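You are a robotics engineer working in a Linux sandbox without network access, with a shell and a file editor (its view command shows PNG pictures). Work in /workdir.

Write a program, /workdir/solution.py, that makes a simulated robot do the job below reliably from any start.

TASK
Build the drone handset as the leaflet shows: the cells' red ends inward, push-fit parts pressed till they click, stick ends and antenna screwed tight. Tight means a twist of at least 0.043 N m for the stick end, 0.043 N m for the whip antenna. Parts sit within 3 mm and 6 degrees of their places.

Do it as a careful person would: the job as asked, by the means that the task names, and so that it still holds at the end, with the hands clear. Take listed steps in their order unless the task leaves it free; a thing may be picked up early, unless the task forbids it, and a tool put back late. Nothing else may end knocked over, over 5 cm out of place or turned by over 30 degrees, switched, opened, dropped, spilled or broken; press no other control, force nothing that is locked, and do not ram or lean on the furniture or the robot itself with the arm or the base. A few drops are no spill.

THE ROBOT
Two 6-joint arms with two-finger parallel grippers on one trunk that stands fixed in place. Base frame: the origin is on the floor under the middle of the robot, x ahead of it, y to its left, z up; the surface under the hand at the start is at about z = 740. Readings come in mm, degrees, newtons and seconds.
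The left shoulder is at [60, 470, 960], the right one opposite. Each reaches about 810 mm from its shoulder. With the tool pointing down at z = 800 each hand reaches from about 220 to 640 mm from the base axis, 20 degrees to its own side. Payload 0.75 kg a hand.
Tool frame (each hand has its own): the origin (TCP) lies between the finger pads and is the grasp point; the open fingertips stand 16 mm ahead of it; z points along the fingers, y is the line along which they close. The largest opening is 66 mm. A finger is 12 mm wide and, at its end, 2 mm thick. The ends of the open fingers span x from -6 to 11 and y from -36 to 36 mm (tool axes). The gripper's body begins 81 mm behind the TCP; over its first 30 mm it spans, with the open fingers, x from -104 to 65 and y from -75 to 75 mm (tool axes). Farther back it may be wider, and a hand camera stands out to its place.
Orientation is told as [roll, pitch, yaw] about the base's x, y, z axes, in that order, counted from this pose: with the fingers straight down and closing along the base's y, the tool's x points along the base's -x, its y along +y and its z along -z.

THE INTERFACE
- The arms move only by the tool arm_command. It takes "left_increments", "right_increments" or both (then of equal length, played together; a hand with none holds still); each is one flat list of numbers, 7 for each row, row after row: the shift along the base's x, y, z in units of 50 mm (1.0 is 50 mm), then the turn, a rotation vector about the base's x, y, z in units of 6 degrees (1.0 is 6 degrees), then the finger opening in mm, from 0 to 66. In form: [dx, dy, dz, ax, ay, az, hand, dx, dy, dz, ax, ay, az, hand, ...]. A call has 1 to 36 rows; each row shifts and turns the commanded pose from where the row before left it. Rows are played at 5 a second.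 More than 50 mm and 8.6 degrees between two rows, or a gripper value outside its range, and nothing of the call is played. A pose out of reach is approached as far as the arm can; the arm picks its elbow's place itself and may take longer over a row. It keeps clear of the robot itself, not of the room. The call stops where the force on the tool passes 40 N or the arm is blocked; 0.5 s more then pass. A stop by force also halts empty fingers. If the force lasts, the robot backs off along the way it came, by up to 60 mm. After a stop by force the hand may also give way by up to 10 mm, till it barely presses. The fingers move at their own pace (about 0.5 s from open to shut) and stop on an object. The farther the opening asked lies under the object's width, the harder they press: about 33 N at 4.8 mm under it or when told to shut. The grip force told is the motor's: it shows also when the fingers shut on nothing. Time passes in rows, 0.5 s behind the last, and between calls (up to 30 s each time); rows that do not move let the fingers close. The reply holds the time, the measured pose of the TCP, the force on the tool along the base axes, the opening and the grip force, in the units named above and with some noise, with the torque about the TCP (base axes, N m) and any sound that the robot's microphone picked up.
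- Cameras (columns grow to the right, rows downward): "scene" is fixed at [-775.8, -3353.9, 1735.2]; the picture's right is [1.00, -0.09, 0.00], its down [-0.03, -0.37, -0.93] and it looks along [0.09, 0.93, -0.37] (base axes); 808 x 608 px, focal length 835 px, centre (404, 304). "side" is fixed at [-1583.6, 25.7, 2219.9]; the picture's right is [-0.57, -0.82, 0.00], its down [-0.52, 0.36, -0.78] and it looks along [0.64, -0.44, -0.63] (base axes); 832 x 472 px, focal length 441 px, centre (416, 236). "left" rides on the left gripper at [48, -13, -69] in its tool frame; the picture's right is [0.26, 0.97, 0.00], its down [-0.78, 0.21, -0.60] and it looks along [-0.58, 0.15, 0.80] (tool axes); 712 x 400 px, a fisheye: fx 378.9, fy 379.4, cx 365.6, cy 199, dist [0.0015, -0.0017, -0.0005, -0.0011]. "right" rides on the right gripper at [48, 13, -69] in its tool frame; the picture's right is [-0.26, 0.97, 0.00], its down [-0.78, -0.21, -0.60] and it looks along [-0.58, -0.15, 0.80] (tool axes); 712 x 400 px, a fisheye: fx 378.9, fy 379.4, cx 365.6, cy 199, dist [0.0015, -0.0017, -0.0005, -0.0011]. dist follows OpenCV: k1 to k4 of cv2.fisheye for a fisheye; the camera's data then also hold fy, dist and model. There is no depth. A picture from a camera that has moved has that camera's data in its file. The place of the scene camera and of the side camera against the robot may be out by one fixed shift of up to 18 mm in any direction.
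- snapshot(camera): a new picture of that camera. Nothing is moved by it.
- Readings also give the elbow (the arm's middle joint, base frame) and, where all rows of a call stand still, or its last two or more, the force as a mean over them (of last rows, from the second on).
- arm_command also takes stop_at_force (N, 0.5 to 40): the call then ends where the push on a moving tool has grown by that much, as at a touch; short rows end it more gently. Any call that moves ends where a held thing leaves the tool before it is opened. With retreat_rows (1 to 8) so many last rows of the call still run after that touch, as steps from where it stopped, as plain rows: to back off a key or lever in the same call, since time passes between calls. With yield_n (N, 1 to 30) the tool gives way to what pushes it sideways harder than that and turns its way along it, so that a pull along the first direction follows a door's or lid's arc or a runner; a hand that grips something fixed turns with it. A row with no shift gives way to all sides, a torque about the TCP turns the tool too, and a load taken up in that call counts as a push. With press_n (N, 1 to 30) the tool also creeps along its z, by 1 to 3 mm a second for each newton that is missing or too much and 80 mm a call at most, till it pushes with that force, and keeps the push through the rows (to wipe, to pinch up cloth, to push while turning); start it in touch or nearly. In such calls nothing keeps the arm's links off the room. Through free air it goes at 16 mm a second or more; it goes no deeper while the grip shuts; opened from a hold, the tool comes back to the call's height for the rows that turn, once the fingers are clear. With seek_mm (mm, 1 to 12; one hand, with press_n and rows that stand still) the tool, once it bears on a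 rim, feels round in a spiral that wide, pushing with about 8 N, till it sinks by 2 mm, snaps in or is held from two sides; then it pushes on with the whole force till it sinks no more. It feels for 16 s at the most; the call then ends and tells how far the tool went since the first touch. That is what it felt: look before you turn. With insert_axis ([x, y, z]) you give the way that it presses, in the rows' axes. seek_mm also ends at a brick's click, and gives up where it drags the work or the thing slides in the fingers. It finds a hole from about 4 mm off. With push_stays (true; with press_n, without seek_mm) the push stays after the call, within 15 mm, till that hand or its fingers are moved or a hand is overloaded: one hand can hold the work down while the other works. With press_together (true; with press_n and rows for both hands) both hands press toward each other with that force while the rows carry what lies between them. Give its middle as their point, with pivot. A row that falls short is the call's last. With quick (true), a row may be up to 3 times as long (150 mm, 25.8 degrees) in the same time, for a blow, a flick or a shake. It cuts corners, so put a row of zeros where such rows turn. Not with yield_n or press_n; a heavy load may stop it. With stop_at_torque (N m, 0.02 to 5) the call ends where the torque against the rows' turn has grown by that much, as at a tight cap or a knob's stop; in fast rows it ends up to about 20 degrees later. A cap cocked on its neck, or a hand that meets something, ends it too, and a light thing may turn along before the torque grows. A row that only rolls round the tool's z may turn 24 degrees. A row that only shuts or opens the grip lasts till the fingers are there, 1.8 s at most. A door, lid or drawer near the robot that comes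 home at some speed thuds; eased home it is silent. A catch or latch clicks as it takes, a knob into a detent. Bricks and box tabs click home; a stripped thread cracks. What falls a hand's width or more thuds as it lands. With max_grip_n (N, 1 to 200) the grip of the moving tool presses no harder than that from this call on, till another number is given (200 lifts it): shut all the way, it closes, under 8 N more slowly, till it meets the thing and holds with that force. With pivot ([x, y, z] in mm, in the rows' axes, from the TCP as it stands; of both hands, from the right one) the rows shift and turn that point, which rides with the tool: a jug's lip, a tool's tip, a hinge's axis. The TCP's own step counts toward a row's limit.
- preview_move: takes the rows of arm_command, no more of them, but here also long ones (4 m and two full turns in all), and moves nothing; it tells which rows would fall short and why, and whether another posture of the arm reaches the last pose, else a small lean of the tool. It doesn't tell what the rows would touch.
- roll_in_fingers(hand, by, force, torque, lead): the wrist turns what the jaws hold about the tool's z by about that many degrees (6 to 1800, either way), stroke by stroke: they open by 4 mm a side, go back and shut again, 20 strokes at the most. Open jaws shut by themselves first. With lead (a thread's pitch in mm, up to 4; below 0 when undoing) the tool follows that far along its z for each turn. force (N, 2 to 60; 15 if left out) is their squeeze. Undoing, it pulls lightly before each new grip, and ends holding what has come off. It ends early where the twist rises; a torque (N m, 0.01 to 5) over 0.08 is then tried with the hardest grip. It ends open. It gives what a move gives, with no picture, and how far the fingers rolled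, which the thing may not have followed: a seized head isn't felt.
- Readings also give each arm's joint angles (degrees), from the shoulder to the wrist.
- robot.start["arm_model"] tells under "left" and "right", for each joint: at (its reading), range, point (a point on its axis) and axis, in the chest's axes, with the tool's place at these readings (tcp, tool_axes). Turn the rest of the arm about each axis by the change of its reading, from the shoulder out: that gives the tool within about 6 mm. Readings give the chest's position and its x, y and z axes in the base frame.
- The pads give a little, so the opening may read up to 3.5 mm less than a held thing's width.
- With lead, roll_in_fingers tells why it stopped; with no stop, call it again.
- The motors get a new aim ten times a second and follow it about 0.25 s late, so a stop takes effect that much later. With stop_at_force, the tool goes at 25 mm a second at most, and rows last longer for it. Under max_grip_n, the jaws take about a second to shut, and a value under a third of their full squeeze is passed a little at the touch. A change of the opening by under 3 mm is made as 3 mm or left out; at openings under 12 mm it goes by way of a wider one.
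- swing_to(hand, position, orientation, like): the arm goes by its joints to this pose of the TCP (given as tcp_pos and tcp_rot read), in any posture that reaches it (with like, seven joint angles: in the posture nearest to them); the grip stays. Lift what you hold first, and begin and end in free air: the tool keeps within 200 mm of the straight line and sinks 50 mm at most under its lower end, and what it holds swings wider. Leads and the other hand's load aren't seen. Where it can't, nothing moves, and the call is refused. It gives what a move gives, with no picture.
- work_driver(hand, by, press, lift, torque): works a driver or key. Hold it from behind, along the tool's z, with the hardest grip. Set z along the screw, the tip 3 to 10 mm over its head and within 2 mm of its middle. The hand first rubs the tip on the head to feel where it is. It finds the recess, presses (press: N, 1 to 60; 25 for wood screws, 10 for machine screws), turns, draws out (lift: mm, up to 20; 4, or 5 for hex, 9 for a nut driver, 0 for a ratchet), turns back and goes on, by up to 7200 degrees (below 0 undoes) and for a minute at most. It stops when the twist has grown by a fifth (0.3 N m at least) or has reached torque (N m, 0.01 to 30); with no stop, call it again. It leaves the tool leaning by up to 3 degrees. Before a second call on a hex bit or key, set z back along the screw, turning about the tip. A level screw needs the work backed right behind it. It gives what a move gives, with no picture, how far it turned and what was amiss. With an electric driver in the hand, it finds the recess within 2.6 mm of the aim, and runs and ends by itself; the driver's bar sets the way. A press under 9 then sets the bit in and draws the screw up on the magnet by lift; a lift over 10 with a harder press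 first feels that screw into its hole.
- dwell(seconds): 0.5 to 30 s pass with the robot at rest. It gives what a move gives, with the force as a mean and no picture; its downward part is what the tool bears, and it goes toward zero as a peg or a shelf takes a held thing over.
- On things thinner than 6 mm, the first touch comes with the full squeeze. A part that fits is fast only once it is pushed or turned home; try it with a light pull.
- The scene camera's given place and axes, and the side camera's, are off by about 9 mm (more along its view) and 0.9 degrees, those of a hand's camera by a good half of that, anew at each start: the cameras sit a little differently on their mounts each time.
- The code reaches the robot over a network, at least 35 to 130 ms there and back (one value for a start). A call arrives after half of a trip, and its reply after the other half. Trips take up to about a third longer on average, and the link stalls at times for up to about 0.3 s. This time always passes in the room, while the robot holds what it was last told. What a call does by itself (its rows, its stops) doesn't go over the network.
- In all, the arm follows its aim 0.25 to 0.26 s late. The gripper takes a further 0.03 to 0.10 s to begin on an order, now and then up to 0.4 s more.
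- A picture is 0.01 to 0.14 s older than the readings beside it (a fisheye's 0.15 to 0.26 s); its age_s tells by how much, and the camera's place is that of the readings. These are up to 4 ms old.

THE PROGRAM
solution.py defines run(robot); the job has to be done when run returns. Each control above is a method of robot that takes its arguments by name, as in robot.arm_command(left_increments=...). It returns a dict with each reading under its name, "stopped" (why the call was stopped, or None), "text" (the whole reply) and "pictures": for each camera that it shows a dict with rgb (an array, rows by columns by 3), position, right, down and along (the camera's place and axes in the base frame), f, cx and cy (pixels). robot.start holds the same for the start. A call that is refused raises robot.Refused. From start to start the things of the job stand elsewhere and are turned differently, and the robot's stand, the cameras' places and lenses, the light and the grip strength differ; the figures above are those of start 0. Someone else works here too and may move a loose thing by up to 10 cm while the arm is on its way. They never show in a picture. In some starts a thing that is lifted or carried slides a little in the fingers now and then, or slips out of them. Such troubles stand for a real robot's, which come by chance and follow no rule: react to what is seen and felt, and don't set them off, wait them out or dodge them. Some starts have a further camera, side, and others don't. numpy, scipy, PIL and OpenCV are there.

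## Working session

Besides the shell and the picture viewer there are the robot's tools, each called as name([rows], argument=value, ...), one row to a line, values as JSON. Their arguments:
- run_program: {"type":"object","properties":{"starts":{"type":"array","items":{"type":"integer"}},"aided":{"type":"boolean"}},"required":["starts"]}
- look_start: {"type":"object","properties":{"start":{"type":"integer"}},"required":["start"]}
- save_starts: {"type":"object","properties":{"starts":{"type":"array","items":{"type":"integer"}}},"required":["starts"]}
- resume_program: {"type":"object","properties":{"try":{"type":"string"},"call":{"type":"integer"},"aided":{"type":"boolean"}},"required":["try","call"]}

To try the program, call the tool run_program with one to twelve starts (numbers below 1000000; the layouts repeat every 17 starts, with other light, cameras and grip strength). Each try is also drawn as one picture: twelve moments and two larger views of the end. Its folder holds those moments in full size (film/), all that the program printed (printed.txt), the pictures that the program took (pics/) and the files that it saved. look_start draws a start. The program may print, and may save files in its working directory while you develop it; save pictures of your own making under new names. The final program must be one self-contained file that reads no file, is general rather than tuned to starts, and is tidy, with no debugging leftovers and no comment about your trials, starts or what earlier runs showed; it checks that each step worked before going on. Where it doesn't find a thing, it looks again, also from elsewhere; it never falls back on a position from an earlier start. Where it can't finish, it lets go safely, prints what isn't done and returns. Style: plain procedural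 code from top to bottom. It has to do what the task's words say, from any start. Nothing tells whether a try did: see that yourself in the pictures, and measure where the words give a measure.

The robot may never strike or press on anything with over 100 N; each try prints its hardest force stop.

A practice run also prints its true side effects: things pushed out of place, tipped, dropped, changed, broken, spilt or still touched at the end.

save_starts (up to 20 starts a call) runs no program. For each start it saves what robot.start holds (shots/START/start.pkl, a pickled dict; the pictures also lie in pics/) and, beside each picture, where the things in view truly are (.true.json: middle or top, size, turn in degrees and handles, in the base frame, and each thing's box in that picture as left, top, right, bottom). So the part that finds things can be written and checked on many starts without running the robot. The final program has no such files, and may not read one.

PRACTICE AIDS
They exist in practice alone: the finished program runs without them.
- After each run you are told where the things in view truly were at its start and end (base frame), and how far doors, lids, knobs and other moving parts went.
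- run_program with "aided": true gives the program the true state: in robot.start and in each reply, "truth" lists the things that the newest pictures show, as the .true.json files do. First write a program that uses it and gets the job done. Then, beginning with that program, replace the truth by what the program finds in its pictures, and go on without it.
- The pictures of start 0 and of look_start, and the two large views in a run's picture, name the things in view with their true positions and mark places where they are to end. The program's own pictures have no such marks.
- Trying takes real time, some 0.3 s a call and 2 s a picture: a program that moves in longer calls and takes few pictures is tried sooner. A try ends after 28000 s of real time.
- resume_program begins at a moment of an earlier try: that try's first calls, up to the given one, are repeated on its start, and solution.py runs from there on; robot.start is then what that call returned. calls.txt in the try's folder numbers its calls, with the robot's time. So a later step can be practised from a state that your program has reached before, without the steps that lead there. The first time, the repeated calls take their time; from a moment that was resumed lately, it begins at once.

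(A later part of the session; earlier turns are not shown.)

```bash
cd /workdir && cat src/30_vision.py src/40_motion.py
```

```text
# ---------------------------------------------------------------- pictures

WIDTH, HEIGHT = 712, 400


def project(points):
    """Pixels of points given in a hand camera's frame."""
    radius = np.hypot(points[..., 0], points[..., 1]) + 1e-9
    theta = np.arctan2(radius, points[..., 2])
    stretch = theta * np.polyval(world.lens.bend, theta * theta) / radius
    return points[..., :2] * stretch[..., None] * world.lens.focal + world.lens.centre


def rays(pixels):
    """Unit directions of pixels in a hand camera's frame."""
    plane = (pixels - world.lens.centre) / world.lens.focal
    theta = radius = norm(plane, axis=-1) + 1e-9
    for _ in range(3):
        theta = radius / np.polyval(world.lens.bend, theta * theta)
    return np.concatenate([plane * (np.sin(theta) / radius)[..., None], np.cos(theta)[..., None]], -1)


def sample(image, pixels):
    """Values of an image at a two-dimensional array of pixels."""
    return cv2.remap(image, pixels.astype(np.float32), None, cv2.INTER_CUBIC, borderMode=cv2.BORDER_REPLICATE)


def silhouette(solids, in_camera, grow=0):
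    """Mask of the pixels that these solids cover."""
    mask = np.zeros((HEIGHT, WIDTH), np.uint8)
    for solid in solids:
        points = np.concatenate([solid.starts + (solid.ends - solid.starts) * share for share in (0, 0.25, 0.5, 0.75)])
        points = apply(in_camera, points)
        if points[:, 2].min() > 0:
            cv2.fillConvexPoly(mask, cv2.convexHull(project(points).round().astype(np.int32)), 1)
    return cv2.dilate(mask, np.ones((2 * grow + 1, 2 * grow + 1))) > 0


def camera_pose(view):
    return true_pose(view.hand, view.joints) @ arms[view.hand].mount


def stated_pose(picture):
    return twist(untwist(frame(picture["position"], np.array([picture[key] for key in ("right", "down", "along")]).T)))


def take_view(hand):
    """A picture from a hand camera, with its colours scaled so that the table always looks the same."""
    arm = arms[hand]
    picture = world.robot.snapshot(camera=hand)["pictures"][hand]
    arm.joints = inverse(hand, stated_pose(picture) @ inv(arm.stated_mount))
    view = Record(hand=hand, joints=arm.joints, gap=arm.gap)
    view.free = ~silhouette(finger_solids(view.gap), inv(arm.mount), 5)
    image = cv2.GaussianBlur(np.asarray(picture["rgb"], np.float32) / 255, (0, 0), 0.6)
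    colours = image[::4, ::4][view.free[::4, ::4]] + 0.01
    tints = np.log(colours[:, [0, 2]] / colours[:, [1]])
    bright = colours[:, 1] > 0.6 * np.percentile(colours[:, 1], 75)
    if arm.table_colour is None:
        arm.table_colour = np.median(colours[bright], axis=0)
    alike = bright & (norm(tints - np.log(arm.table_colour[[0, 2]] / arm.table_colour[1]), axis=1) < 0.09)
    table = np.median(colours[alike], axis=0) if alike.mean() > 0.15 else arm.table_colour
    view.image = image * (TABLE / table).astype(np.float32)
    view.hues = hues(cv2.GaussianBlur(view.image, (0, 0), 0.8))
    return view


# ---------------------------------------------------------------- fitting models to pictures

def cast(solids, origin, directions):
    """For each ray: the distance to the first solid hit, its index (-1 for none) and the normal there."""
    distance = np.full(len(directions), np.inf)
    which, normal = np.full(len(directions), -1), np.zeros((len(directions), 3))
    for k, solid in enumerate(solids):
        toward = solid.middle - origin
        outside = toward @ toward - solid.radius ** 2
        near = np.nonzero(directions @ toward > np.sqrt(outside))[0] if outside > 0 else np.arange(len(directions))
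        if not len(near):
            continue
        slope = directions[near] @ solid.normals.T
        depth = (solid.levels - solid.normals @ origin) / np.where(np.abs(slope) < 1e-9, 1e-9, slope)
        entering = np.where(slope < -1e-9, depth, -np.inf)
        entry, leave = entering.max(1), np.where(slope < -1e-9, np.inf, depth).min(1)
        hit = (entry < leave) & (entry > 0) & (entry < distance[near] + 1e-6)
        distance[near[hit]], which[near[hit]] = entry[hit], k
        normal[near[hit]] = solid.normals[entering.argmax(1)[hit]]
    return distance, which, normal


def outline(view, model, in_camera, others=(), hidden=None):
    """The edge points of a model that should show in a view, with their directions and expected colour steps.

    Other solids, given in the model's frame, hide edges and lend their colours; edges inside `hidden` are left out.
    """
    origin = inv(in_camera)[:3, 3]
    facing = np.einsum("nij,nj->ni", model.normals, origin - model.points) > 0
    index = np.nonzero(np.where(model.smooth, facing[:, 0] != facing[:, 1], facing.any(1)))[0]
    points = apply(in_camera, model.points[index])
    pixels = project(points)
    keep = (points[:, 2] > 5) & ((pixels > 4) & (pixels < [WIDTH - 5, HEIGHT - 5])).all(1)
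    keep[keep] = ~(~view.free if hidden is None else hidden)[tuple(pixels[keep].round().astype(int).T[::-1])]
    index, points, pixels = index[keep], points[keep], pixels[keep]
    along = (project(points + 0.01 * model.tangents[index] @ in_camera[:3, :3].T) - pixels) / 0.01
    across = unit(along[:, ::-1] * [-1, 1])
    solids = list(model.solids) + list(others)
    probes = np.vstack([pixels + step * across for step in (-0.05, 0.05, -1.2, 1.2)])
    distance, which, normal = cast(solids, origin, rays(probes) @ in_camera[:3, :3])
    light = 0.5 + 0.5 * np.clip(normal @ (camera_pose(view) @ in_camera)[2, :3], -0.3, 1)
    colour = np.array([s.colour for s in solids] + [TABLE])[which] * np.where(which < 0, 1, light)[:, None]
    colour, excess = colour.reshape(4, -1, 3), distance.reshape(4, -1)[:2] - norm(points, axis=1)
    steps = colour[3] - colour[2]
    keep = ((np.abs(excess) < 1).any(0) & (excess.min(0) > -1)
            & (np.abs(colour[1] - colour[0]).max(1) > 0.04) & (np.abs(steps).max(1) > 0.04))
    shiny = np.array([s.colour == STEEL for s in solids] + [False])[which].reshape(4, -1)[2:].any(0)
    contrast = norm(steps, axis=1)
    weights = np.minimum(norm(along, axis=1) * model.lengths[index], 8) / 4 * np.minimum(1, 0.3 + contrast / 0.3)
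    return Record(points=model.points[index][keep], across=across[keep], weights=weights[keep], contrast=contrast[keep],
                  steps=unit(steps)[keep], either_way=(shiny & (contrast < 0.3))[keep])


def edge_candidates(view, edges, in_camera, reach):
    """Up to four likely positions of each edge point along its normal, and their strengths."""
    pixels = project(apply(in_camera, edges.points))
    along = edges.across[:, ::-1] * [1, -1]
    ticks = np.arange(-reach - 1.5, reach + 1.6, 0.5)
    line = pixels[:, None] + ticks[:, None] * edges.across[:, None]
    profile = sum(sample(view.image, line + k * along[:, None]) for k in (-1.3, 0, 1.3)) / 3
    slope = (profile[:, 4:] - profile[:, :-4]) / 2
    size = norm(slope, axis=2)
    matching = np.maximum((slope * edges.steps[:, None]).sum(2), 0) ** 2 / (size + 1e-6)
    response = np.where(edges.either_way[:, None], size, matching)
    before, here, after = response[:, :-2], response[:, 1:-1], response[:, 2:]
    peaks = np.where((here > before) & (here >= after), here, 0)
    best = np.argsort(-peaks, axis=1)[:, :4]
    before, here, after, peaks = (np.take_along_axis(v, best, 1) for v in (before, here, after, peaks))
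    offsets = ticks[3:-3][best] + 0.25 * (before - after) / np.minimum(before - 2 * here + after, -1e-9)
    strengths = peaks ** 2 / (peaks ** 2 + (0.012 + 0.03 * edges.contrast[:, None]) ** 2)
    return (pixels * edges.across).sum(1)[:, None] + np.where(peaks > 0, offsets, 0), strengths


def fit(view, model, in_camera, prior, reaches=(8, 4, 2.5), expected=None, **scene):
    """Moves a model, held to its expected pose by the prior, till its edges lie on those of the picture."""
    expected = in_camera if expected is None else expected
    result = Record(in_camera=in_camera, score=0, length=0, information=np.zeros((6, 6)))
    for reach in reaches:
        edges = outline(view, model, in_camera, **scene)
        if len(edges.points) < 8:
            return Record(in_camera=in_camera, score=0, length=0, information=np.zeros((6, 6)))
        positions, strengths = edge_candidates(view, edges, in_camera, reach)
        finest = max(0.9, model.slack * world.lens.focal[0] / norm(apply(in_camera, edges.points), axis=1).mean())
        for blur in np.geomspace(max(reach / 2, finest), finest, 8 if reach > 5 else 4):
            points = apply(in_camera, edges.points)
            here, *nudged = ((project(points + d) * edges.across).sum(1) for d in [0, *0.01 * in_camera[:3, :3].T])
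            slopes = (np.array(nudged) - here).T / 0.01
            slopes = np.c_[np.radians(np.cross(edges.points, slopes)), slopes]
            misses = positions - here[:, None]
            votes = strengths * np.exp(-misses ** 2 / (2 * blur ** 2))
            trust = edges.weights / (votes.sum(1) + 0.25) / (0.5 + blur) ** 2 / 2
            information = (slopes.T * trust * votes.sum(1)) @ slopes
            pull = slopes.T @ (trust * (votes * misses).sum(1)) - prior @ untwist(inv(expected) @ in_camera)
            in_camera = in_camera @ twist(np.linalg.solve(information + prior, pull))
        result = Record(in_camera=in_camera, score=np.average(votes.max(1), weights=edges.weights),
                        length=edges.weights.sum(), information=information)
    return result


def scan(view, model, poses, span, blur, axes=None, **scene):
    """Slides a model, at each of these poses in the camera, over the table; gives (match, pose), best first."""
    smooth = cv2.GaussianBlur(view.image, (0, 0), blur)
    gradient = np.stack([cv2.Sobel(smooth, -1, 1, 0), cv2.Sobel(smooth, -1, 0, 1)]) / 8
    gradient /= np.sqrt((gradient ** 2).sum((0, 3), keepdims=True) + (0.025 / blur) ** 2)
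    axes = camera_pose(view)[:2, :3] if axes is None else axes
    found = []
    for pose in poses:
        edges = outline(view, model, pose, **scene)
        if len(edges.points) < 8:
            continue
        some = slice(None, None, max(1, len(edges.points) // 200))
        points = apply(pose, edges.points[some])
        step = blur * norm(points.mean(0)) / world.lens.focal[0]
        ticks = np.arange(-np.ceil(span / step), np.ceil(span / step) + 1) * step
        shifts = np.array(list(itertools.product(ticks, ticks))) @ axes
        pixels = project(points[:, None] + shifts).astype(np.float32)
        slope = sum(cv2.remap(gradient[k], pixels, None, cv2.INTER_LINEAR) * edges.across[some, k, None, None]
                    for k in (0, 1))
        response = np.einsum("nkc,nc->nk", slope, edges.steps[some])
        response = np.where(response > 0, 1, -0.3) * response ** 2
        response = np.where(edges.either_way[some, None], 0.6 * (slope ** 2).sum(2), response)
        match = np.average(response, axis=0, weights=edges.weights[some]).astype(np.float32)
        peaks = np.nonzero(match >= cv2.dilate(match.reshape(len(ticks), -1), np.ones((3, 3))).ravel())[0]
        found += [(match[k], shifted(pose, shifts[k])) for k in peaks[np.argsort(-match[peaks])[:2]]]
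    return sorted(found, key=lambda entry: -entry[0])


def search(view, model, poses, span, prior, blur=2.0, tries=3, reaches=(7, 4, 2.5), axes=None, **scene):
    """The best fit among the most promising places that a scan finds."""
    starts = [pose for _, pose in scan(view, model, poses, span, blur, axes, **scene)[:tries]] + poses[:1]
    return max((fit(view, model, pose, prior, reaches, **scene) for pose in starts), key=lambda found: found.score)


def fuse(pose, prior, sightings, doubt):
    """Joins sightings (pose, information) into one pose; `doubt` is the information of each camera's own pose."""
    total, pull = prior.copy(), np.zeros(6)
    for seen, information in sightings:
        information = information @ inv(information + doubt) @ doubt
        total += information
        pull += information @ untwist(inv(pose) @ seen)
    return pose @ twist(np.linalg.solve(total, pull))


# ---------------------------------------------------------------- moving

OPEN = 66.0


def send(hand, rows, **options):
    increments = [float(value) for row in rows for value in row]
    return note(world.robot.arm_command(**{hand + "_increments": increments}, **options))


def slacken(hand):
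    """Brings the remembered command back into the band that friction allows around the measured joints."""
    joints = arms[hand].joints
    rest = joints - sag(joints)
    arms[hand].aim = np.clip(arms[hand].aim, rest - STICTION, rest + STICTION)


def leverage(hand, point):
    """How far a point of the tool shifts, and how far the tool turns, for one degree of each joint."""
    poses = forward(hand, arms[hand].joints + np.vstack([np.zeros(6), 0.01 * np.eye(6)]))
    return (np.array([apply(pose, point) - apply(poses[0], point) for pose in poses[1:]]).T / 0.01,
            np.array([untwist(pose @ inv(poses[0]))[:3] for pose in poses[1:]]).T / 0.01)


def feel_aim(hand):
    """Tells the joint command from the force reading, after the robot has changed that command by itself."""
    arm = arms[hand]
    torques = np.degrees((arm.force + Z) @ leverage(hand, -WRIST * Z)[0]) / 1000
    arm.aim = arm.joints - sag(arm.joints) - GIVE * torques


def drive(hand, aims, speed=35.0, pause=2, free=True, **options):
    """Takes the joint command through these aims; tells whether it got there."""
    arm = arms[hand]
    rows = []
    for aim in aims:
        for count in itertools.count(int(np.abs(aim - arm.aim).max() / 9) + 1):
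            poses = forward(hand, np.linspace(arm.aim, aim, count + 1))
            steps = np.array([np.r_[(b - a)[:3, 3], untwist(b @ inv(a))[:3]] for a, b in zip(poses, poses[1:])])
            if norm(steps[:, :3], axis=1).max() < speed and norm(steps[:, 3:], axis=1).max() < 8.4:
                break
        rows += [[*step[:3] / 50, *step[3:] / 6, arm.opening] for step in steps]
        arm.aim = aim
    rows += [[0] * 6 + [arm.opening]] * pause
    stopped = None
    for first in range(0, len(rows), 36):
        stopped = send(hand, rows[first:first + 36], **options)["stopped"]
        if stopped:
            break
    if stopped:
        feel_aim(hand)
    elif free:
        slacken(hand)
    return not stopped


def move(hand, *poses, gap=None, **options):
    """Moves the tool through these poses, from each to the next by turning the joints evenly."""
    arm = arms[hand]
    if gap is not None:
        arm.opening = float(np.clip(gap, 0, OPEN))
    stations = [arm.joints] + [joints_for(hand, pose) for pose in poses]
    leads = [FRICTION * np.clip((end - start) / 0.3, -1, 1) for start, end in zip(stations, stations[1:])]
    aims = [joints - sag(joints) + lead for joints, lead in zip(stations, leads[:1] + leads) if poses]
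    return drive(hand, aims if options.get("speed", 35) <= 15 else aims[1:], **options)


def nudge(hand, shift, point=15 * Z):
    """Shifts a point of the tool a little, by the plain shift that friction lets come closest to it.

    Waist, shoulder and elbow each stick or slide, while the wrist follows its command.
    """
    arm = arms[hand]
    slopes, turns = leverage(hand, point)
    follow = -np.linalg.solve(turns[:, 3:], turns[:, :3])
    band, weights = STICTION[:3], np.array([1, 1, 0.6])
    lead = np.clip((arm.aim + sag(arm.joints) - arm.joints)[:3], -band, band)
    choices = []
    for sense in map(np.array, itertools.product((0, -1, 1), repeat=3)):
        low = np.where(sense < 0, -9, np.where(sense > 0, band, -band) - lead)
        high = np.where(sense > 0, 9, np.where(sense < 0, -band, band) - lead)
        moving = slopes[:, :3] * np.abs(sense)
        matrix = np.vstack([(moving + slopes[:, 3:] @ follow) * weights[:, None], 0.3 * np.eye(3), np.diag(0.25 * (sense == 0))])
        wanted = np.r_[(shift - moving @ (lead - sense * band)) * weights, np.zeros(3), -0.25 * lead * (sense == 0)]
        best = lsq_linear(matrix, wanted, (low, high), method="bvls")
        choices.append((best.cost, best.x))
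    step = min(choices, key=lambda choice: choice[0])[1]
    return drive(hand, [arm.aim + np.r_[step, follow @ step]], pause=1)


def hop(hand, shift, yaw, point, rise):
    """Lifts the tool by `rise` and lowers it again, with a point of it shifted; only shoulder and wrist take part."""
    arm, (slopes, turns) = arms[hand], leverage(hand, point)
    step, used = np.zeros(6), [1, 3, 4, 5]
    step[used] = np.linalg.solve(np.vstack([slopes, turns[2]])[:, used], np.r_[shift, yaw])
    up = np.eye(6)[1] / slopes[2, 1]
    lift = up * (rise - 2 * STICTION[1] * slopes[2, 1])
    aim = arm.aim + step
    way = [arm.aim + lift, aim + lift - up * min(0, shift[2]), aim + 3 * up] if rise else []
    return drive(hand, way + [aim], free=False, pause=1)


def settle(hand, pose, within, point=15 * Z, tries=4):
    """Nudges the tool till a point of it is where this pose has it, within so much sideways and in height."""
    for _ in range(tries):
        miss = apply(pose, point) - apply(tool_pose(hand), point)
        if norm(miss[:2]) < within[0] and abs(miss[2]) < within[1]:
            return
        if not nudge(hand, miss, point):
            raise Trouble("the arm was stopped")


def hand_points(hand):
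    """Points on the gripper and on what it holds, in the tool frame."""
    part = arms[hand].holding
    held = apply(part.in_hand, some_points(part.kind)) if part else np.zeros((0, 3))
    return np.vstack([finger_points(max(arms[hand].gap, arms[hand].opening))[::3], BODY_POINTS, held])


def lifted(hand, pose, rise):
    """A pose that much above this one; drawn in, or else swung up from the shoulder, if it would be out of reach."""
    inward = unit((shoulder(hand) - pose[:3, 3]) * [1, 1, 0])
    choices = [shifted(pose, max(0, rise) * Z + back * inward) for back in range(0, 30, 5)]
    swing = np.degrees(max(0, rise) / norm((shoulder(hand) - pose[:3, 3])[:2]))
    swung = true_pose(hand, joints_for(hand, pose) - [0, swing, 0, 0, 0, 0])
    return next((choice for choice in choices if reachable(hand, choice)), swung)


def route(hand, goal):
    """Two poses, over the tool and over the goal, between which the hand clears everything on the table."""
    points, ends = hand_points(hand), np.array([tool_pose(hand), goal])
    heights = widened(height_map(), 12) if world.clutter is not None else np.full(MAP_SIZE, TALLEST + 10)
    lowest = (points @ ends[:, 2, :3].T + ends[:, 2, 3]).min(0) - world.table
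    level = 25
    for _ in range(6):
        above = [lifted(hand, pose, level - low) for pose, low in zip(ends, lowest)]
        way = true_pose(hand, np.linspace(*joints_for(hand, np.array(above)), 50))
        lacking = 18 - headroom(heights, way, points).min()
        if lacking < 1:
            break
        level = max(level, lowest.min()) + lacking
    return above


def parking(hand):
    return frame((290, 450 * SIDE[hand], world.table + 230), TOOL_DOWN)


def travel(hand, pose, gap=None, speed=40.0):
    """Goes to a pose over everything on the table, after the other arm has got out of the way."""
    for other in HANDS:
        if other != hand and norm(tool_pose(other)[:3, 3] - parking(other)[:3, 3]) > 60:
            move(other, *route(other, parking(other)), parking(other), speed=48, pause=0)
    start, world.goal = tool_pose(hand), (hand, pose)
    up, across = route(hand, pose)
    way = [step for step, end in ((up, start), (across, pose)) if norm(step[:3, 3] - end[:3, 3]) > 3]
    if not move(hand, *way, pose, gap=gap, speed=speed) or norm((tool_pose(hand) - pose)[:3, 3]) > 20:
        raise Trouble("the arm was stopped on its way")


def looking(hand, target, distance, azimuth, elevation, roll=0):
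    """The tool pose whose camera looks at a point from that far, in that direction, that steeply downward."""
    camera = frame(target, azimuth * Z) @ frame(rotation=(90 + elevation) * Y) @ frame(-distance * Z, (90 + roll) * Z)
    return camera @ inv(arms[hand].mount)
```

```bash
cd /workdir && cat src/50_calibration.py src/80_handle.py src/82_fit.py
```

```text
# ---------------------------------------------------------------- calibration

NOMINAL_TABLE = 740.0


def begin(robot):
    """Sets up the records of the two arms and the world from the first readings."""
    picture = robot.start["pictures"]["left"]
    world.robot, world.table, world.clutter, world.parts, world.reserved = robot, NOMINAL_TABLE, None, [], []
    world.rounds, world.clicks, world.failures, world.goal = 0, 0, [], None
    world.lens = Record(focal=np.array([picture["f"], picture["fy"]]), centre=np.array([picture["cx"], picture["cy"]]),
                        bend=np.r_[np.asarray(picture["dist"])[::-1], 1])
    for hand in HANDS:
        arms[hand] = Record(offsets=np.zeros(6), shift=np.zeros(3), table_colour=None, opening=OPEN, holding=None)
    note(robot.start)
    for hand, arm in arms.items():
        arm.mount = arm.stated_mount = inv(tool_pose(hand)) @ stated_pose(robot.start["pictures"][hand])
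        arm.aim = arm.joints - sag(arm.joints)


def find_mount(hand):
    """Finds where the camera sits on the gripper, from the outlines of the fingers at two openings."""
    arm = arms[hand]
    nominal, nothing, sightings = inv(arm.mount), np.zeros((HEIGHT, WIDTH), bool), []
    prior = spread(0.5, 6)
    for gap in (OPEN, 24):
        move(hand, gap=gap, pause=4)
        view = take_view(hand)
        model = make_model(finger_solids(view.gap), 1.5, 0)
        starts = [inv(arm.mount)] if sightings else [shifted(nominal, depth * Z) for depth in range(-12, 13, 3)]
        found = search(view, model, starts, 2 if sightings else 12, prior, 3, 5, (10, 6, 4, 2.5), np.eye(3)[:2],
                       hidden=nothing)
        if found.score < 0.5:
            raise Trouble("the fingers were not recognised in the picture")
        sightings.append((found.in_camera, found.information))
        arm.mount = inv(fuse(nominal, prior, sightings, spread(0.05, 0.05)))
    arm.finger_mount = arm.mount
    arm.opening = OPEN


def adjust(sightings):
    """Finds the joint offsets, camera mounts, table height and shell pose that explain the sightings best.

    The tool's position is taken to read nearly true in a middle posture; each arm is shifted as a whole to that end.
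    """
    shell, middle = world.shell, np.array([0, 18, 102, 0, 60, 0.0])
    of_arm = [1.2, 0.4, 0.4, 3, 2, 3, 0.15, 0.15, 0.15, 0.25, 0.25, 0.4, 1.2, 1.2, 1.2]
    scale = np.r_[of_arm, of_arm, 20, 50, 50, 1.5]

    def misses(values):
        for (hand, arm), own in zip(arms.items(), (values * scale)[:30].reshape(2, 15)):
            arm.offsets, arm.mount = own[:6], twist(own[6:12]) @ arm.finger_mount
            arm.shift = own[12:] + (forward(hand, middle) - forward(hand, middle + arm.offsets))[:3, 3]
        yaw, x, y, z = (values * scale)[30:]
        world.table = NOMINAL_TABLE + z
        world.shell = frame((shell[0, 3] + x, shell[1, 3] + y, world.table), turn(yaw * Z) @ shell[:3, :3])
        seen = np.array([untwist(inv(camera_pose(view) @ found.in_camera) @ world.shell) @ weight
                         for view, found, weight in sightings])
        return seen, 1 / np.sqrt(1 + (seen ** 2).sum(1, keepdims=True) / 16)

    values, each = np.zeros(len(scale)), np.eye(len(scale))
    for step in range(6):
        seen, trust = misses(values)
        trust = trust if step > 1 else 1
        slopes = np.array([((misses(values + 0.01 * one)[0] - seen) * trust).ravel() / 0.01 for one in each]).T
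        values -= np.linalg.solve(slopes.T @ slopes + each, slopes.T @ (seen * trust).ravel() + values)
    misses(values)


def sight_shell(view, span, turns):
    """Looks for the bare back shell near where it is expected; gives a sighting for `adjust`, or None."""
    model, camera = MODELS["back shell"], camera_pose(view)
    poses = [inv(camera) @ world.shell @ frame(rotation=degrees * Z) for degrees in turns]
    found = search(view, model, poses, span, spread(4, 15), 3 if span > 10 else 2, 4 if span > 10 else 1, (12, 7, 4))
    found = fit(view, model, found.in_camera, spread(10, 30), (3, 2.5))
    if found.score < 0.42 or found.length < 150:
        return None
    return view, found, np.linalg.cholesky(inv(inv(found.information) + inv(spread(0.12, 0.4))))


def calibrate(hand, sightings):
    """Looks at the back shell in many postures, and adjusts the calibration after each."""
    count = 0
    for nearest, swing, elevation, roll in ((300, 0, 50, 0), (260, -35, 45, 15), (240, 40, 45, -15), (250, 0, 30, 0),
                                            (200, 0, 72, 0), (200, -80, 55, -15), (200, 80, 55, 15), (200, 130, 65, 0),
                                            (200, -130, 65, 0), (280, 20, 35, 25), (300, -20, 65, -25),
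                                            (280, -15, 35, -25)):
        target = world.shell[:3, 3] + 10 * Z
        poses = [looking(hand, target, distance, heading(target - shoulder(hand)) + swing, elevation, roll)
                 for distance in range(nearest, 420, 20)]
        poses = [pose for pose in poses if reachable(hand, pose, 3) and pose[2, 3] > world.table + 105]
        if not poses:
            continue
        move(hand, poses[0]) if count else travel(hand, poses[0])
        sighting = sight_shell(take_view(hand), 40 if count < 3 else 10, (-4, 0, 4) if count < 3 else (0,))
        if sighting:
            count += 1
            sightings.append(sighting)
            adjust(sightings)
    if count < 2:
        raise Trouble("the back shell was not seen well enough to calibrate the %s arm" % hand)




# ---------------------------------------------------------------- taking and putting down

def find_bore(part, view):
    """Turns a stick end's pose end for end if a close view shows its dark bore to be at the other end."""
    in_camera, ring = inv(camera_pose(view)) @ part.pose, np.c_[circle(np.arange(0, 360, 30)), np.zeros(12)]
    for height, outward in ((0, -1), (19.9, 1)):
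        if outward * unit(inv(in_camera)[:3, 3] - height * Z)[2] > 0.3:
            pixels = project(apply(in_camera, np.array([ring, 4.6 * ring]) + height * Z))
            inner, outer = sample(view.image, pixels)[..., 0].mean(1)
            if (inner < 0.78 * outer) == (outward > 0):
                part.pose = part.pose @ frame(19.9 * Z, 180 * X)


def look_closely(hand, part):
    """Takes the pose of a part anew from a picture made just before it is gripped."""
    view = take_view(hand)
    camera, spec = camera_pose(view), KINDS[part.kind]
    standing_round = not spec.symmetry and abs(part.pose[2, 2]) > 0.7
    guesses = [turned(part, yaw) for yaw in ((0,) if standing_round else (0, -9, 9))]
    if part.kind == "main board":
        guesses.append(turned(part, 180))
    if part.flat or upright(part):
        prior = spread((0.7, 0.7, 0.1 if standing_round else 10), (8, 8, 1), part.pose)
    else:
        prior = spread(8, (6, 6, 3), part.pose)
    fits = [search(view, MODELS[part.kind], [inv(camera) @ guess], 9, prior, 2.5, 2, (8, 4, 2.5)) for guess in guesses]
    found = max(fits, key=lambda found: found.score)
    merit = found.score * hue_match(view, part.kind, found.in_camera)
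    debug("close", part, view, found, merit, untwist(inv(part.pose) @ camera @ found.in_camera))
    if merit < 0.3 and found.score < 0.5:
        raise Trouble("the %s is not where it was" % part.kind)
    part.pose = camera @ found.in_camera
    if part.kind == "stick end":
        find_bore(part, view)
    if part.flat:
        part.pose = laid_down(part.kind, part.pose, upper_side(part.pose))


def fit_held(view, part, firm, **scene):
    """Takes the pose of a held part anew; `firm` is the prior for one that has not slid in the fingers."""
    mount, model = arms[view.hand].mount, MODELS[part.kind]
    held = inv(mount) @ part.in_hand
    found = fit(view, model, held, firm, (7, 4, 2.5), **scene)
    starts = [inv(mount) @ shifted(part.in_hand, shift) for shift in (-3 * Z, 0 * Z, 3 * Z, 7 * Z, 4 * X, -4 * X)]
    slid = [fit(view, model, start, spread((1, 5, 2), (2, 0.5, 2), part.in_hand), (7, 4, 2.5), **scene) for start in starts]
    found = max([found] + slid, key=lambda each: each.score + 0.17 * (each is found))
    if found.score > 0.3:
        part.in_hand = mount @ found.in_camera
    return found


def pick(part, planner):
    """Grips a part in the way that the planner chooses, after a close look, and lifts it; gives the plan."""
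    for _ in range(3):
        plan, before = planner(part), part.pose
        if not plan:
            raise Trouble("there is no way to grip the %s" % part.kind)
        hand = plan.hand
        travel(hand, standoff(part.pose @ plan.grip), OPEN)
        look_closely(hand, part)
        change = untwist(inv(before) @ part.pose)
        if norm(change[:3]) < 12 and norm(apply(before, KINDS[part.kind].middle) - middle_of(part)) < 7:
            break
    else:
        raise Trouble("the %s was not seen twice in the same place" % part.kind)
    arm = arms[hand]
    goal = above_table((part.pose @ plan.grip)[None], plan.width)[0][0]
    near = standoff(goal, 13)
    move(hand, near, gap=plan.width + 2 * plan.play, speed=15)
    settle(hand, near, (min(1.5, 0.3 * plan.play), 3))
    move(hand, goal, speed=7, pause=1)
    settle(hand, goal, (2.5, 1.2), tries=2)
    if norm((tool_pose(hand) - goal)[:3, 3]) > 5:
        raise Trouble("the fingers did not get round the %s" % part.kind)
    move(hand, gap=0, pause=3)
    debug("gripped", None, untwist(inv(goal) @ tool_pose(hand)), arm.gap, plan.width)
    if not plan.hold.width - 4 < arm.gap < plan.width + 4:
        move(hand, gap=plan.width + 2 * plan.play, pause=3)
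        raise Trouble("the fingers did not close on the %s" % part.kind)
    part.in_hand = inv(squared(inv(part.pose) @ tool_pose(hand), plan.hold))
    arm.holding = part
    if not move(hand, lifted(hand, tool_pose(hand), 30), speed=12):
        raise Trouble("the %s could not be lifted" % part.kind)
    view, before = take_view(hand), part.in_hand
    found = fit_held(view, part, spread((0.7, 0.7, 2), (1.5, 0.5, 0.6), part.in_hand))
    debug("hand", part, view, found, untwist(part.in_hand @ inv(before)))
    return plan


def press(hand, force, rows):
    """Pushes down with this force for so many rows."""
    send(hand, [[0] * 6 + [arms[hand].opening]] * rows, press_n=force, insert_axis=[0.0, 0.0, -1.0])
    feel_aim(hand)


def let_go(hand, play):
    """Opens the fingers a little and draws them off the part."""
    arm = arms[hand]
    part, arm.holding = arm.holding, None
    part.pose = tool_pose(hand) @ part.in_hand
    if arm.opening < arm.gap - 2:
        move(hand, gap=arm.gap + 2 * play + 2.2, pause=2)
    away = standoff(tool_pose(hand), 32)
    move(hand, away if reachable(hand, away) else lifted(hand, tool_pose(hand), 32), speed=12, pause=0)


def put_down(hand):
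    """Sets the held part on the table where least is left to do with it."""
    arm = arms[hand]
    part = arm.holding
    part.pose = tool_pose(hand) @ part.in_hand
    heights = table_map(part)
    place = plan_place(part, hand, inv(part.in_hand), arm.gap, room(heights), free_spots(part, heights))
    if not place:
        raise Trouble("there is no room for the %s" % part.kind)
    goal = place[0] @ inv(part.in_hand)
    travel(hand, shifted(goal, 14 * Z))
    move(hand, shifted(goal, 2 * Z), speed=8, pause=0)
    for _ in range(4):
        height = tool_pose(hand)[2, 3]
        press(hand, 3, 4)
        if height - tool_pose(hand)[2, 3] < 2:
            break
    debug("placed", None, untwist(inv(place[0]) @ tool_pose(hand) @ part.in_hand))
    let_go(hand, 5.5)
    part.pose = laid_down(part.kind, part.pose, upper_side(place[0]))
    part.flat = True
    part.places.append(middle_of(part))


def carry(part):
    """Brings a part a step nearer to being ready for fitting."""
    put_down(pick(part, plan_carrying).hand)


# ---------------------------------------------------------------- fitting

def handset_solids():
    fitted = [part for part in world.parts if part.seat is not None]
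    return SOLIDS["back shell"] + [solid for part in fitted for solid in moved(SOLIDS[part.kind], part.seat)]


def sight_handset(view, spans=(5, 18)):
    """Takes the pose of the handset from a view of the left hand, searching wider and wider; gives the fit or None."""
    arm, camera, model = arms["left"], camera_pose(view), make_model(handset_solids(), 2)
    hidden = ~view.free
    if arm.holding:
        hidden = hidden | silhouette(SOLIDS[arm.holding.kind], inv(arm.mount) @ arm.holding.in_hand, 3)
    for span in spans:
        turns = sorted(np.arange(-(span // 5), span // 5 + 1) * 3, key=abs)[:25]
        found = search(view, model, [inv(camera) @ world.shell @ frame(rotation=yaw * Z) for yaw in turns], span,
                       spread((0.7, 0.7, 2), (4, 4, 1.5)), 3 + span / 40, 1 + span // 8, (10, 6, 4, 2.5), hidden=hidden)
        debug("handset", None, span, found.score, found.length, untwist(inv(world.shell) @ camera @ found.in_camera))
        if found.score > (0.3 if span == spans[-1] else 0.4) and found.length > 100:
            world.shell = camera @ found.in_camera
            return found
    return None


def locate_handset():
    """Looks at the handset from above, if need be from farther off and from other sides, and takes its pose anew."""
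    target = world.shell[:3, 3] + 10 * Z
    for nearest, swing, spans in ((230, 0, (18,)), (330, 0, (60,)), (330, 35, (120,)), (330, -35, (120,))):
        poses = [looking("left", target, distance, heading(target - shoulder("left")) + swing, 62 - less)
                 for less in (0, 12) for distance in range(nearest, 420, 20)]
        for pose in [pose for pose in poses if reachable("left", pose, 3)][:1]:
            travel("left", pose, None if arms["left"].holding else OPEN)
            if sight_handset(take_view("left"), spans):
                world.shell = frame((*world.shell[:2, 3], world.table), heading(world.shell[:, 0]) * Z)
                return
    raise Trouble("the handset was not found")


def look_at_work():
    """Takes the poses of the handset and of the part in the left hand from one picture; tells whether it could."""
    arm, view = arms["left"], take_view("left")
    part, before = arm.holding, arm.holding.in_hand
    if part.kind != "front shell" and not sight_handset(view):
        return False
    others = moved(handset_solids(), inv(tool_pose("left") @ part.in_hand) @ world.shell)
    found = fit_held(view, part, spread((0.3, 0.3, 1), (0.8, 0.3, 0.3), part.in_hand), others=others)
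    debug("work", part, view, found, untwist(part.in_hand @ inv(before)))
    return True


def misfit(goal):
    """The pose of the held part, as rotation vector and shift, against its goal in the back shell."""
    return untwist(inv(world.shell @ goal) @ tool_pose("left") @ arms["left"].holding.in_hand)


def line_up(seat, goal):
    """Brings the held part over its seat, turned as it has to be; gives the force that a free descent reads."""
    part = arms["left"].holding
    tallest = max(solid.starts[:, 2].max() for solid in handset_solids())
    hover = goal @ frame(seat.hover * Z)
    high = goal @ frame(max(seat.hover + 10, tallest + 6 - goal[2, 3]) * Z)
    for _ in range(3):
        travel("left", world.shell @ high @ inv(part.in_hand))
        if look_at_work():
            break
        locate_handset()
    else:
        raise Trouble("the handset was not recognised")
    if not reachable("left", world.shell @ goal @ inv(part.in_hand)):
        raise Trouble("the place of the %s is out of reach" % part.kind)
    if norm(misfit(high)[3:5]) > 4:
        move("left", world.shell @ high @ inv(part.in_hand), speed=8, pause=0)
    move("left", world.shell @ hover @ inv(part.in_hand), speed=8)
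    free_force = arms["left"].force[2]
    size = norm(MODELS[part.kind].points[:, :2], axis=1).max() if KINDS[part.kind].symmetry else 1
    look_at_work()
    for _ in range(3):
        error = misfit(hover)
        debug("hover", None, error)
        if abs(error[2]) < max(0.25, np.degrees(0.25 / size)) and norm(error[:2]) < 1.5:
            break
        move("left", world.shell @ hover @ inv(part.in_hand), speed=8)
    return free_force


def enter(seat, goal, free_force):
    """Lowers the held part onto its seat, and slides it about there under a light push till it sinks in."""
    arm, clicks = arms["left"], world.clicks
    part = arm.holding
    ring = [radius * np.r_[point, 0] for radius, count in ((0.8, 6), (1.6, 9))
            for point in circle(np.arange(count) * 720 / count + 20 * radius)]
    offsets = [np.zeros(3)] * 4 + [offset for offset in ring for _ in range(2)]
    touches = 0
    for step in range(25 + len(offsets)):
        error = misfit(goal)
        gap, aside, load = error[5] - seat.rim, norm(error[3:5]), arm.force[2] - free_force
        debug("enter", None, error, round(gap, 1), round(load, 1), touches)
        if gap < -min(2.0, 0.5 * seat.rim) or world.clicks > clicks:
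            return True
        if touches >= len(offsets):
            break
        if touches == 2 and gap > 1.5 and part.kind != "front shell":
            sight = apply(part.in_hand, KINDS[part.kind].middle) - arm.mount[:3, 3]
            part.in_hand = shifted(part.in_hand, sight * gap / sight[2])
            debug("slid", None, gap)
        if touches % 8 == 4:
            look_at_work()
        toward = (world.shell @ goal)[:3, :3] @ ((offsets[touches] - misfit(goal)[3:]) * [1, 1, 0])
        if load > (-1 if touches else 2):
            touches += 1
            moved_on = nudge("left", toward, part.in_hand[:3, 3], np.clip((3 - load) / 3, -2, 1))
        else:
            down = 2 if gap > 3.5 else 1.2 if aside < 0.5 or gap < 0.5 or step > 14 else 0.4
            moved_on = nudge("left", toward - down * Z, part.in_hand[:3, 3], None)
        if not moved_on:
            break
    return False


def press_home(seat, goal, clicks):
    """Presses the held part into its seat, harder and harder where it has to click."""
    for force in (6, 13, 19, 23) if seat.joint == "clicks" else (6,):
        for _ in range(3):
            height = tool_pose("left")[2, 3]
            press("left", force, 6)
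            debug("pressed", None, force, world.clicks - clicks, misfit(goal))
            if world.clicks > clicks or height - tool_pose("left")[2, 3] < 3:
                break
        if world.clicks > clicks:
            break
    press("left", 1, 4)


def screw_tight(seat, goal):
    pass


def fit_part(part, seat):
    """Takes a part, puts it into its seat and drives it home."""
    if part.kind == "front shell":
        plan = plan_fitting(part, seat)
        travel("left", world.shell @ plan.goal @ frame(seat.hover * Z + 5 * Z) @ plan.grip, OPEN)
        if not sight_handset(take_view("left")):
            locate_handset()
    plan = pick(part, lambda part: plan_fitting(part, seat))
    debug("checkpoint", None, "held", plan)
    insert(seat, plan)


def insert(seat, plan):
    part, clicks = arms["left"].holding, world.clicks
    if not any(enter(seat, plan.goal, line_up(seat, plan.goal)) for _ in range(2)):
        raise Trouble("the %s did not go into its place" % part.kind)
    press_home(seat, plan.goal, clicks)
    debug("home", None, world.clicks - clicks, misfit(plan.goal))
    if seat.joint == "screws":
        screw_tight(seat, plan.goal)
    let_go("left", plan.release)
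    part.seat = plan.goal
    move("left", gap=OPEN)
    view = take_view("left")
    sight_handset(view)
    found = fit(view, MODELS[part.kind], inv(camera_pose(view)) @ world.shell @ part.seat, spread(2, (0.5, 0.5, 3)), (7, 4, 2.5))
    debug("done", part, view, found, untwist(inv(world.shell @ part.seat) @ camera_pose(view) @ found.in_camera))
```

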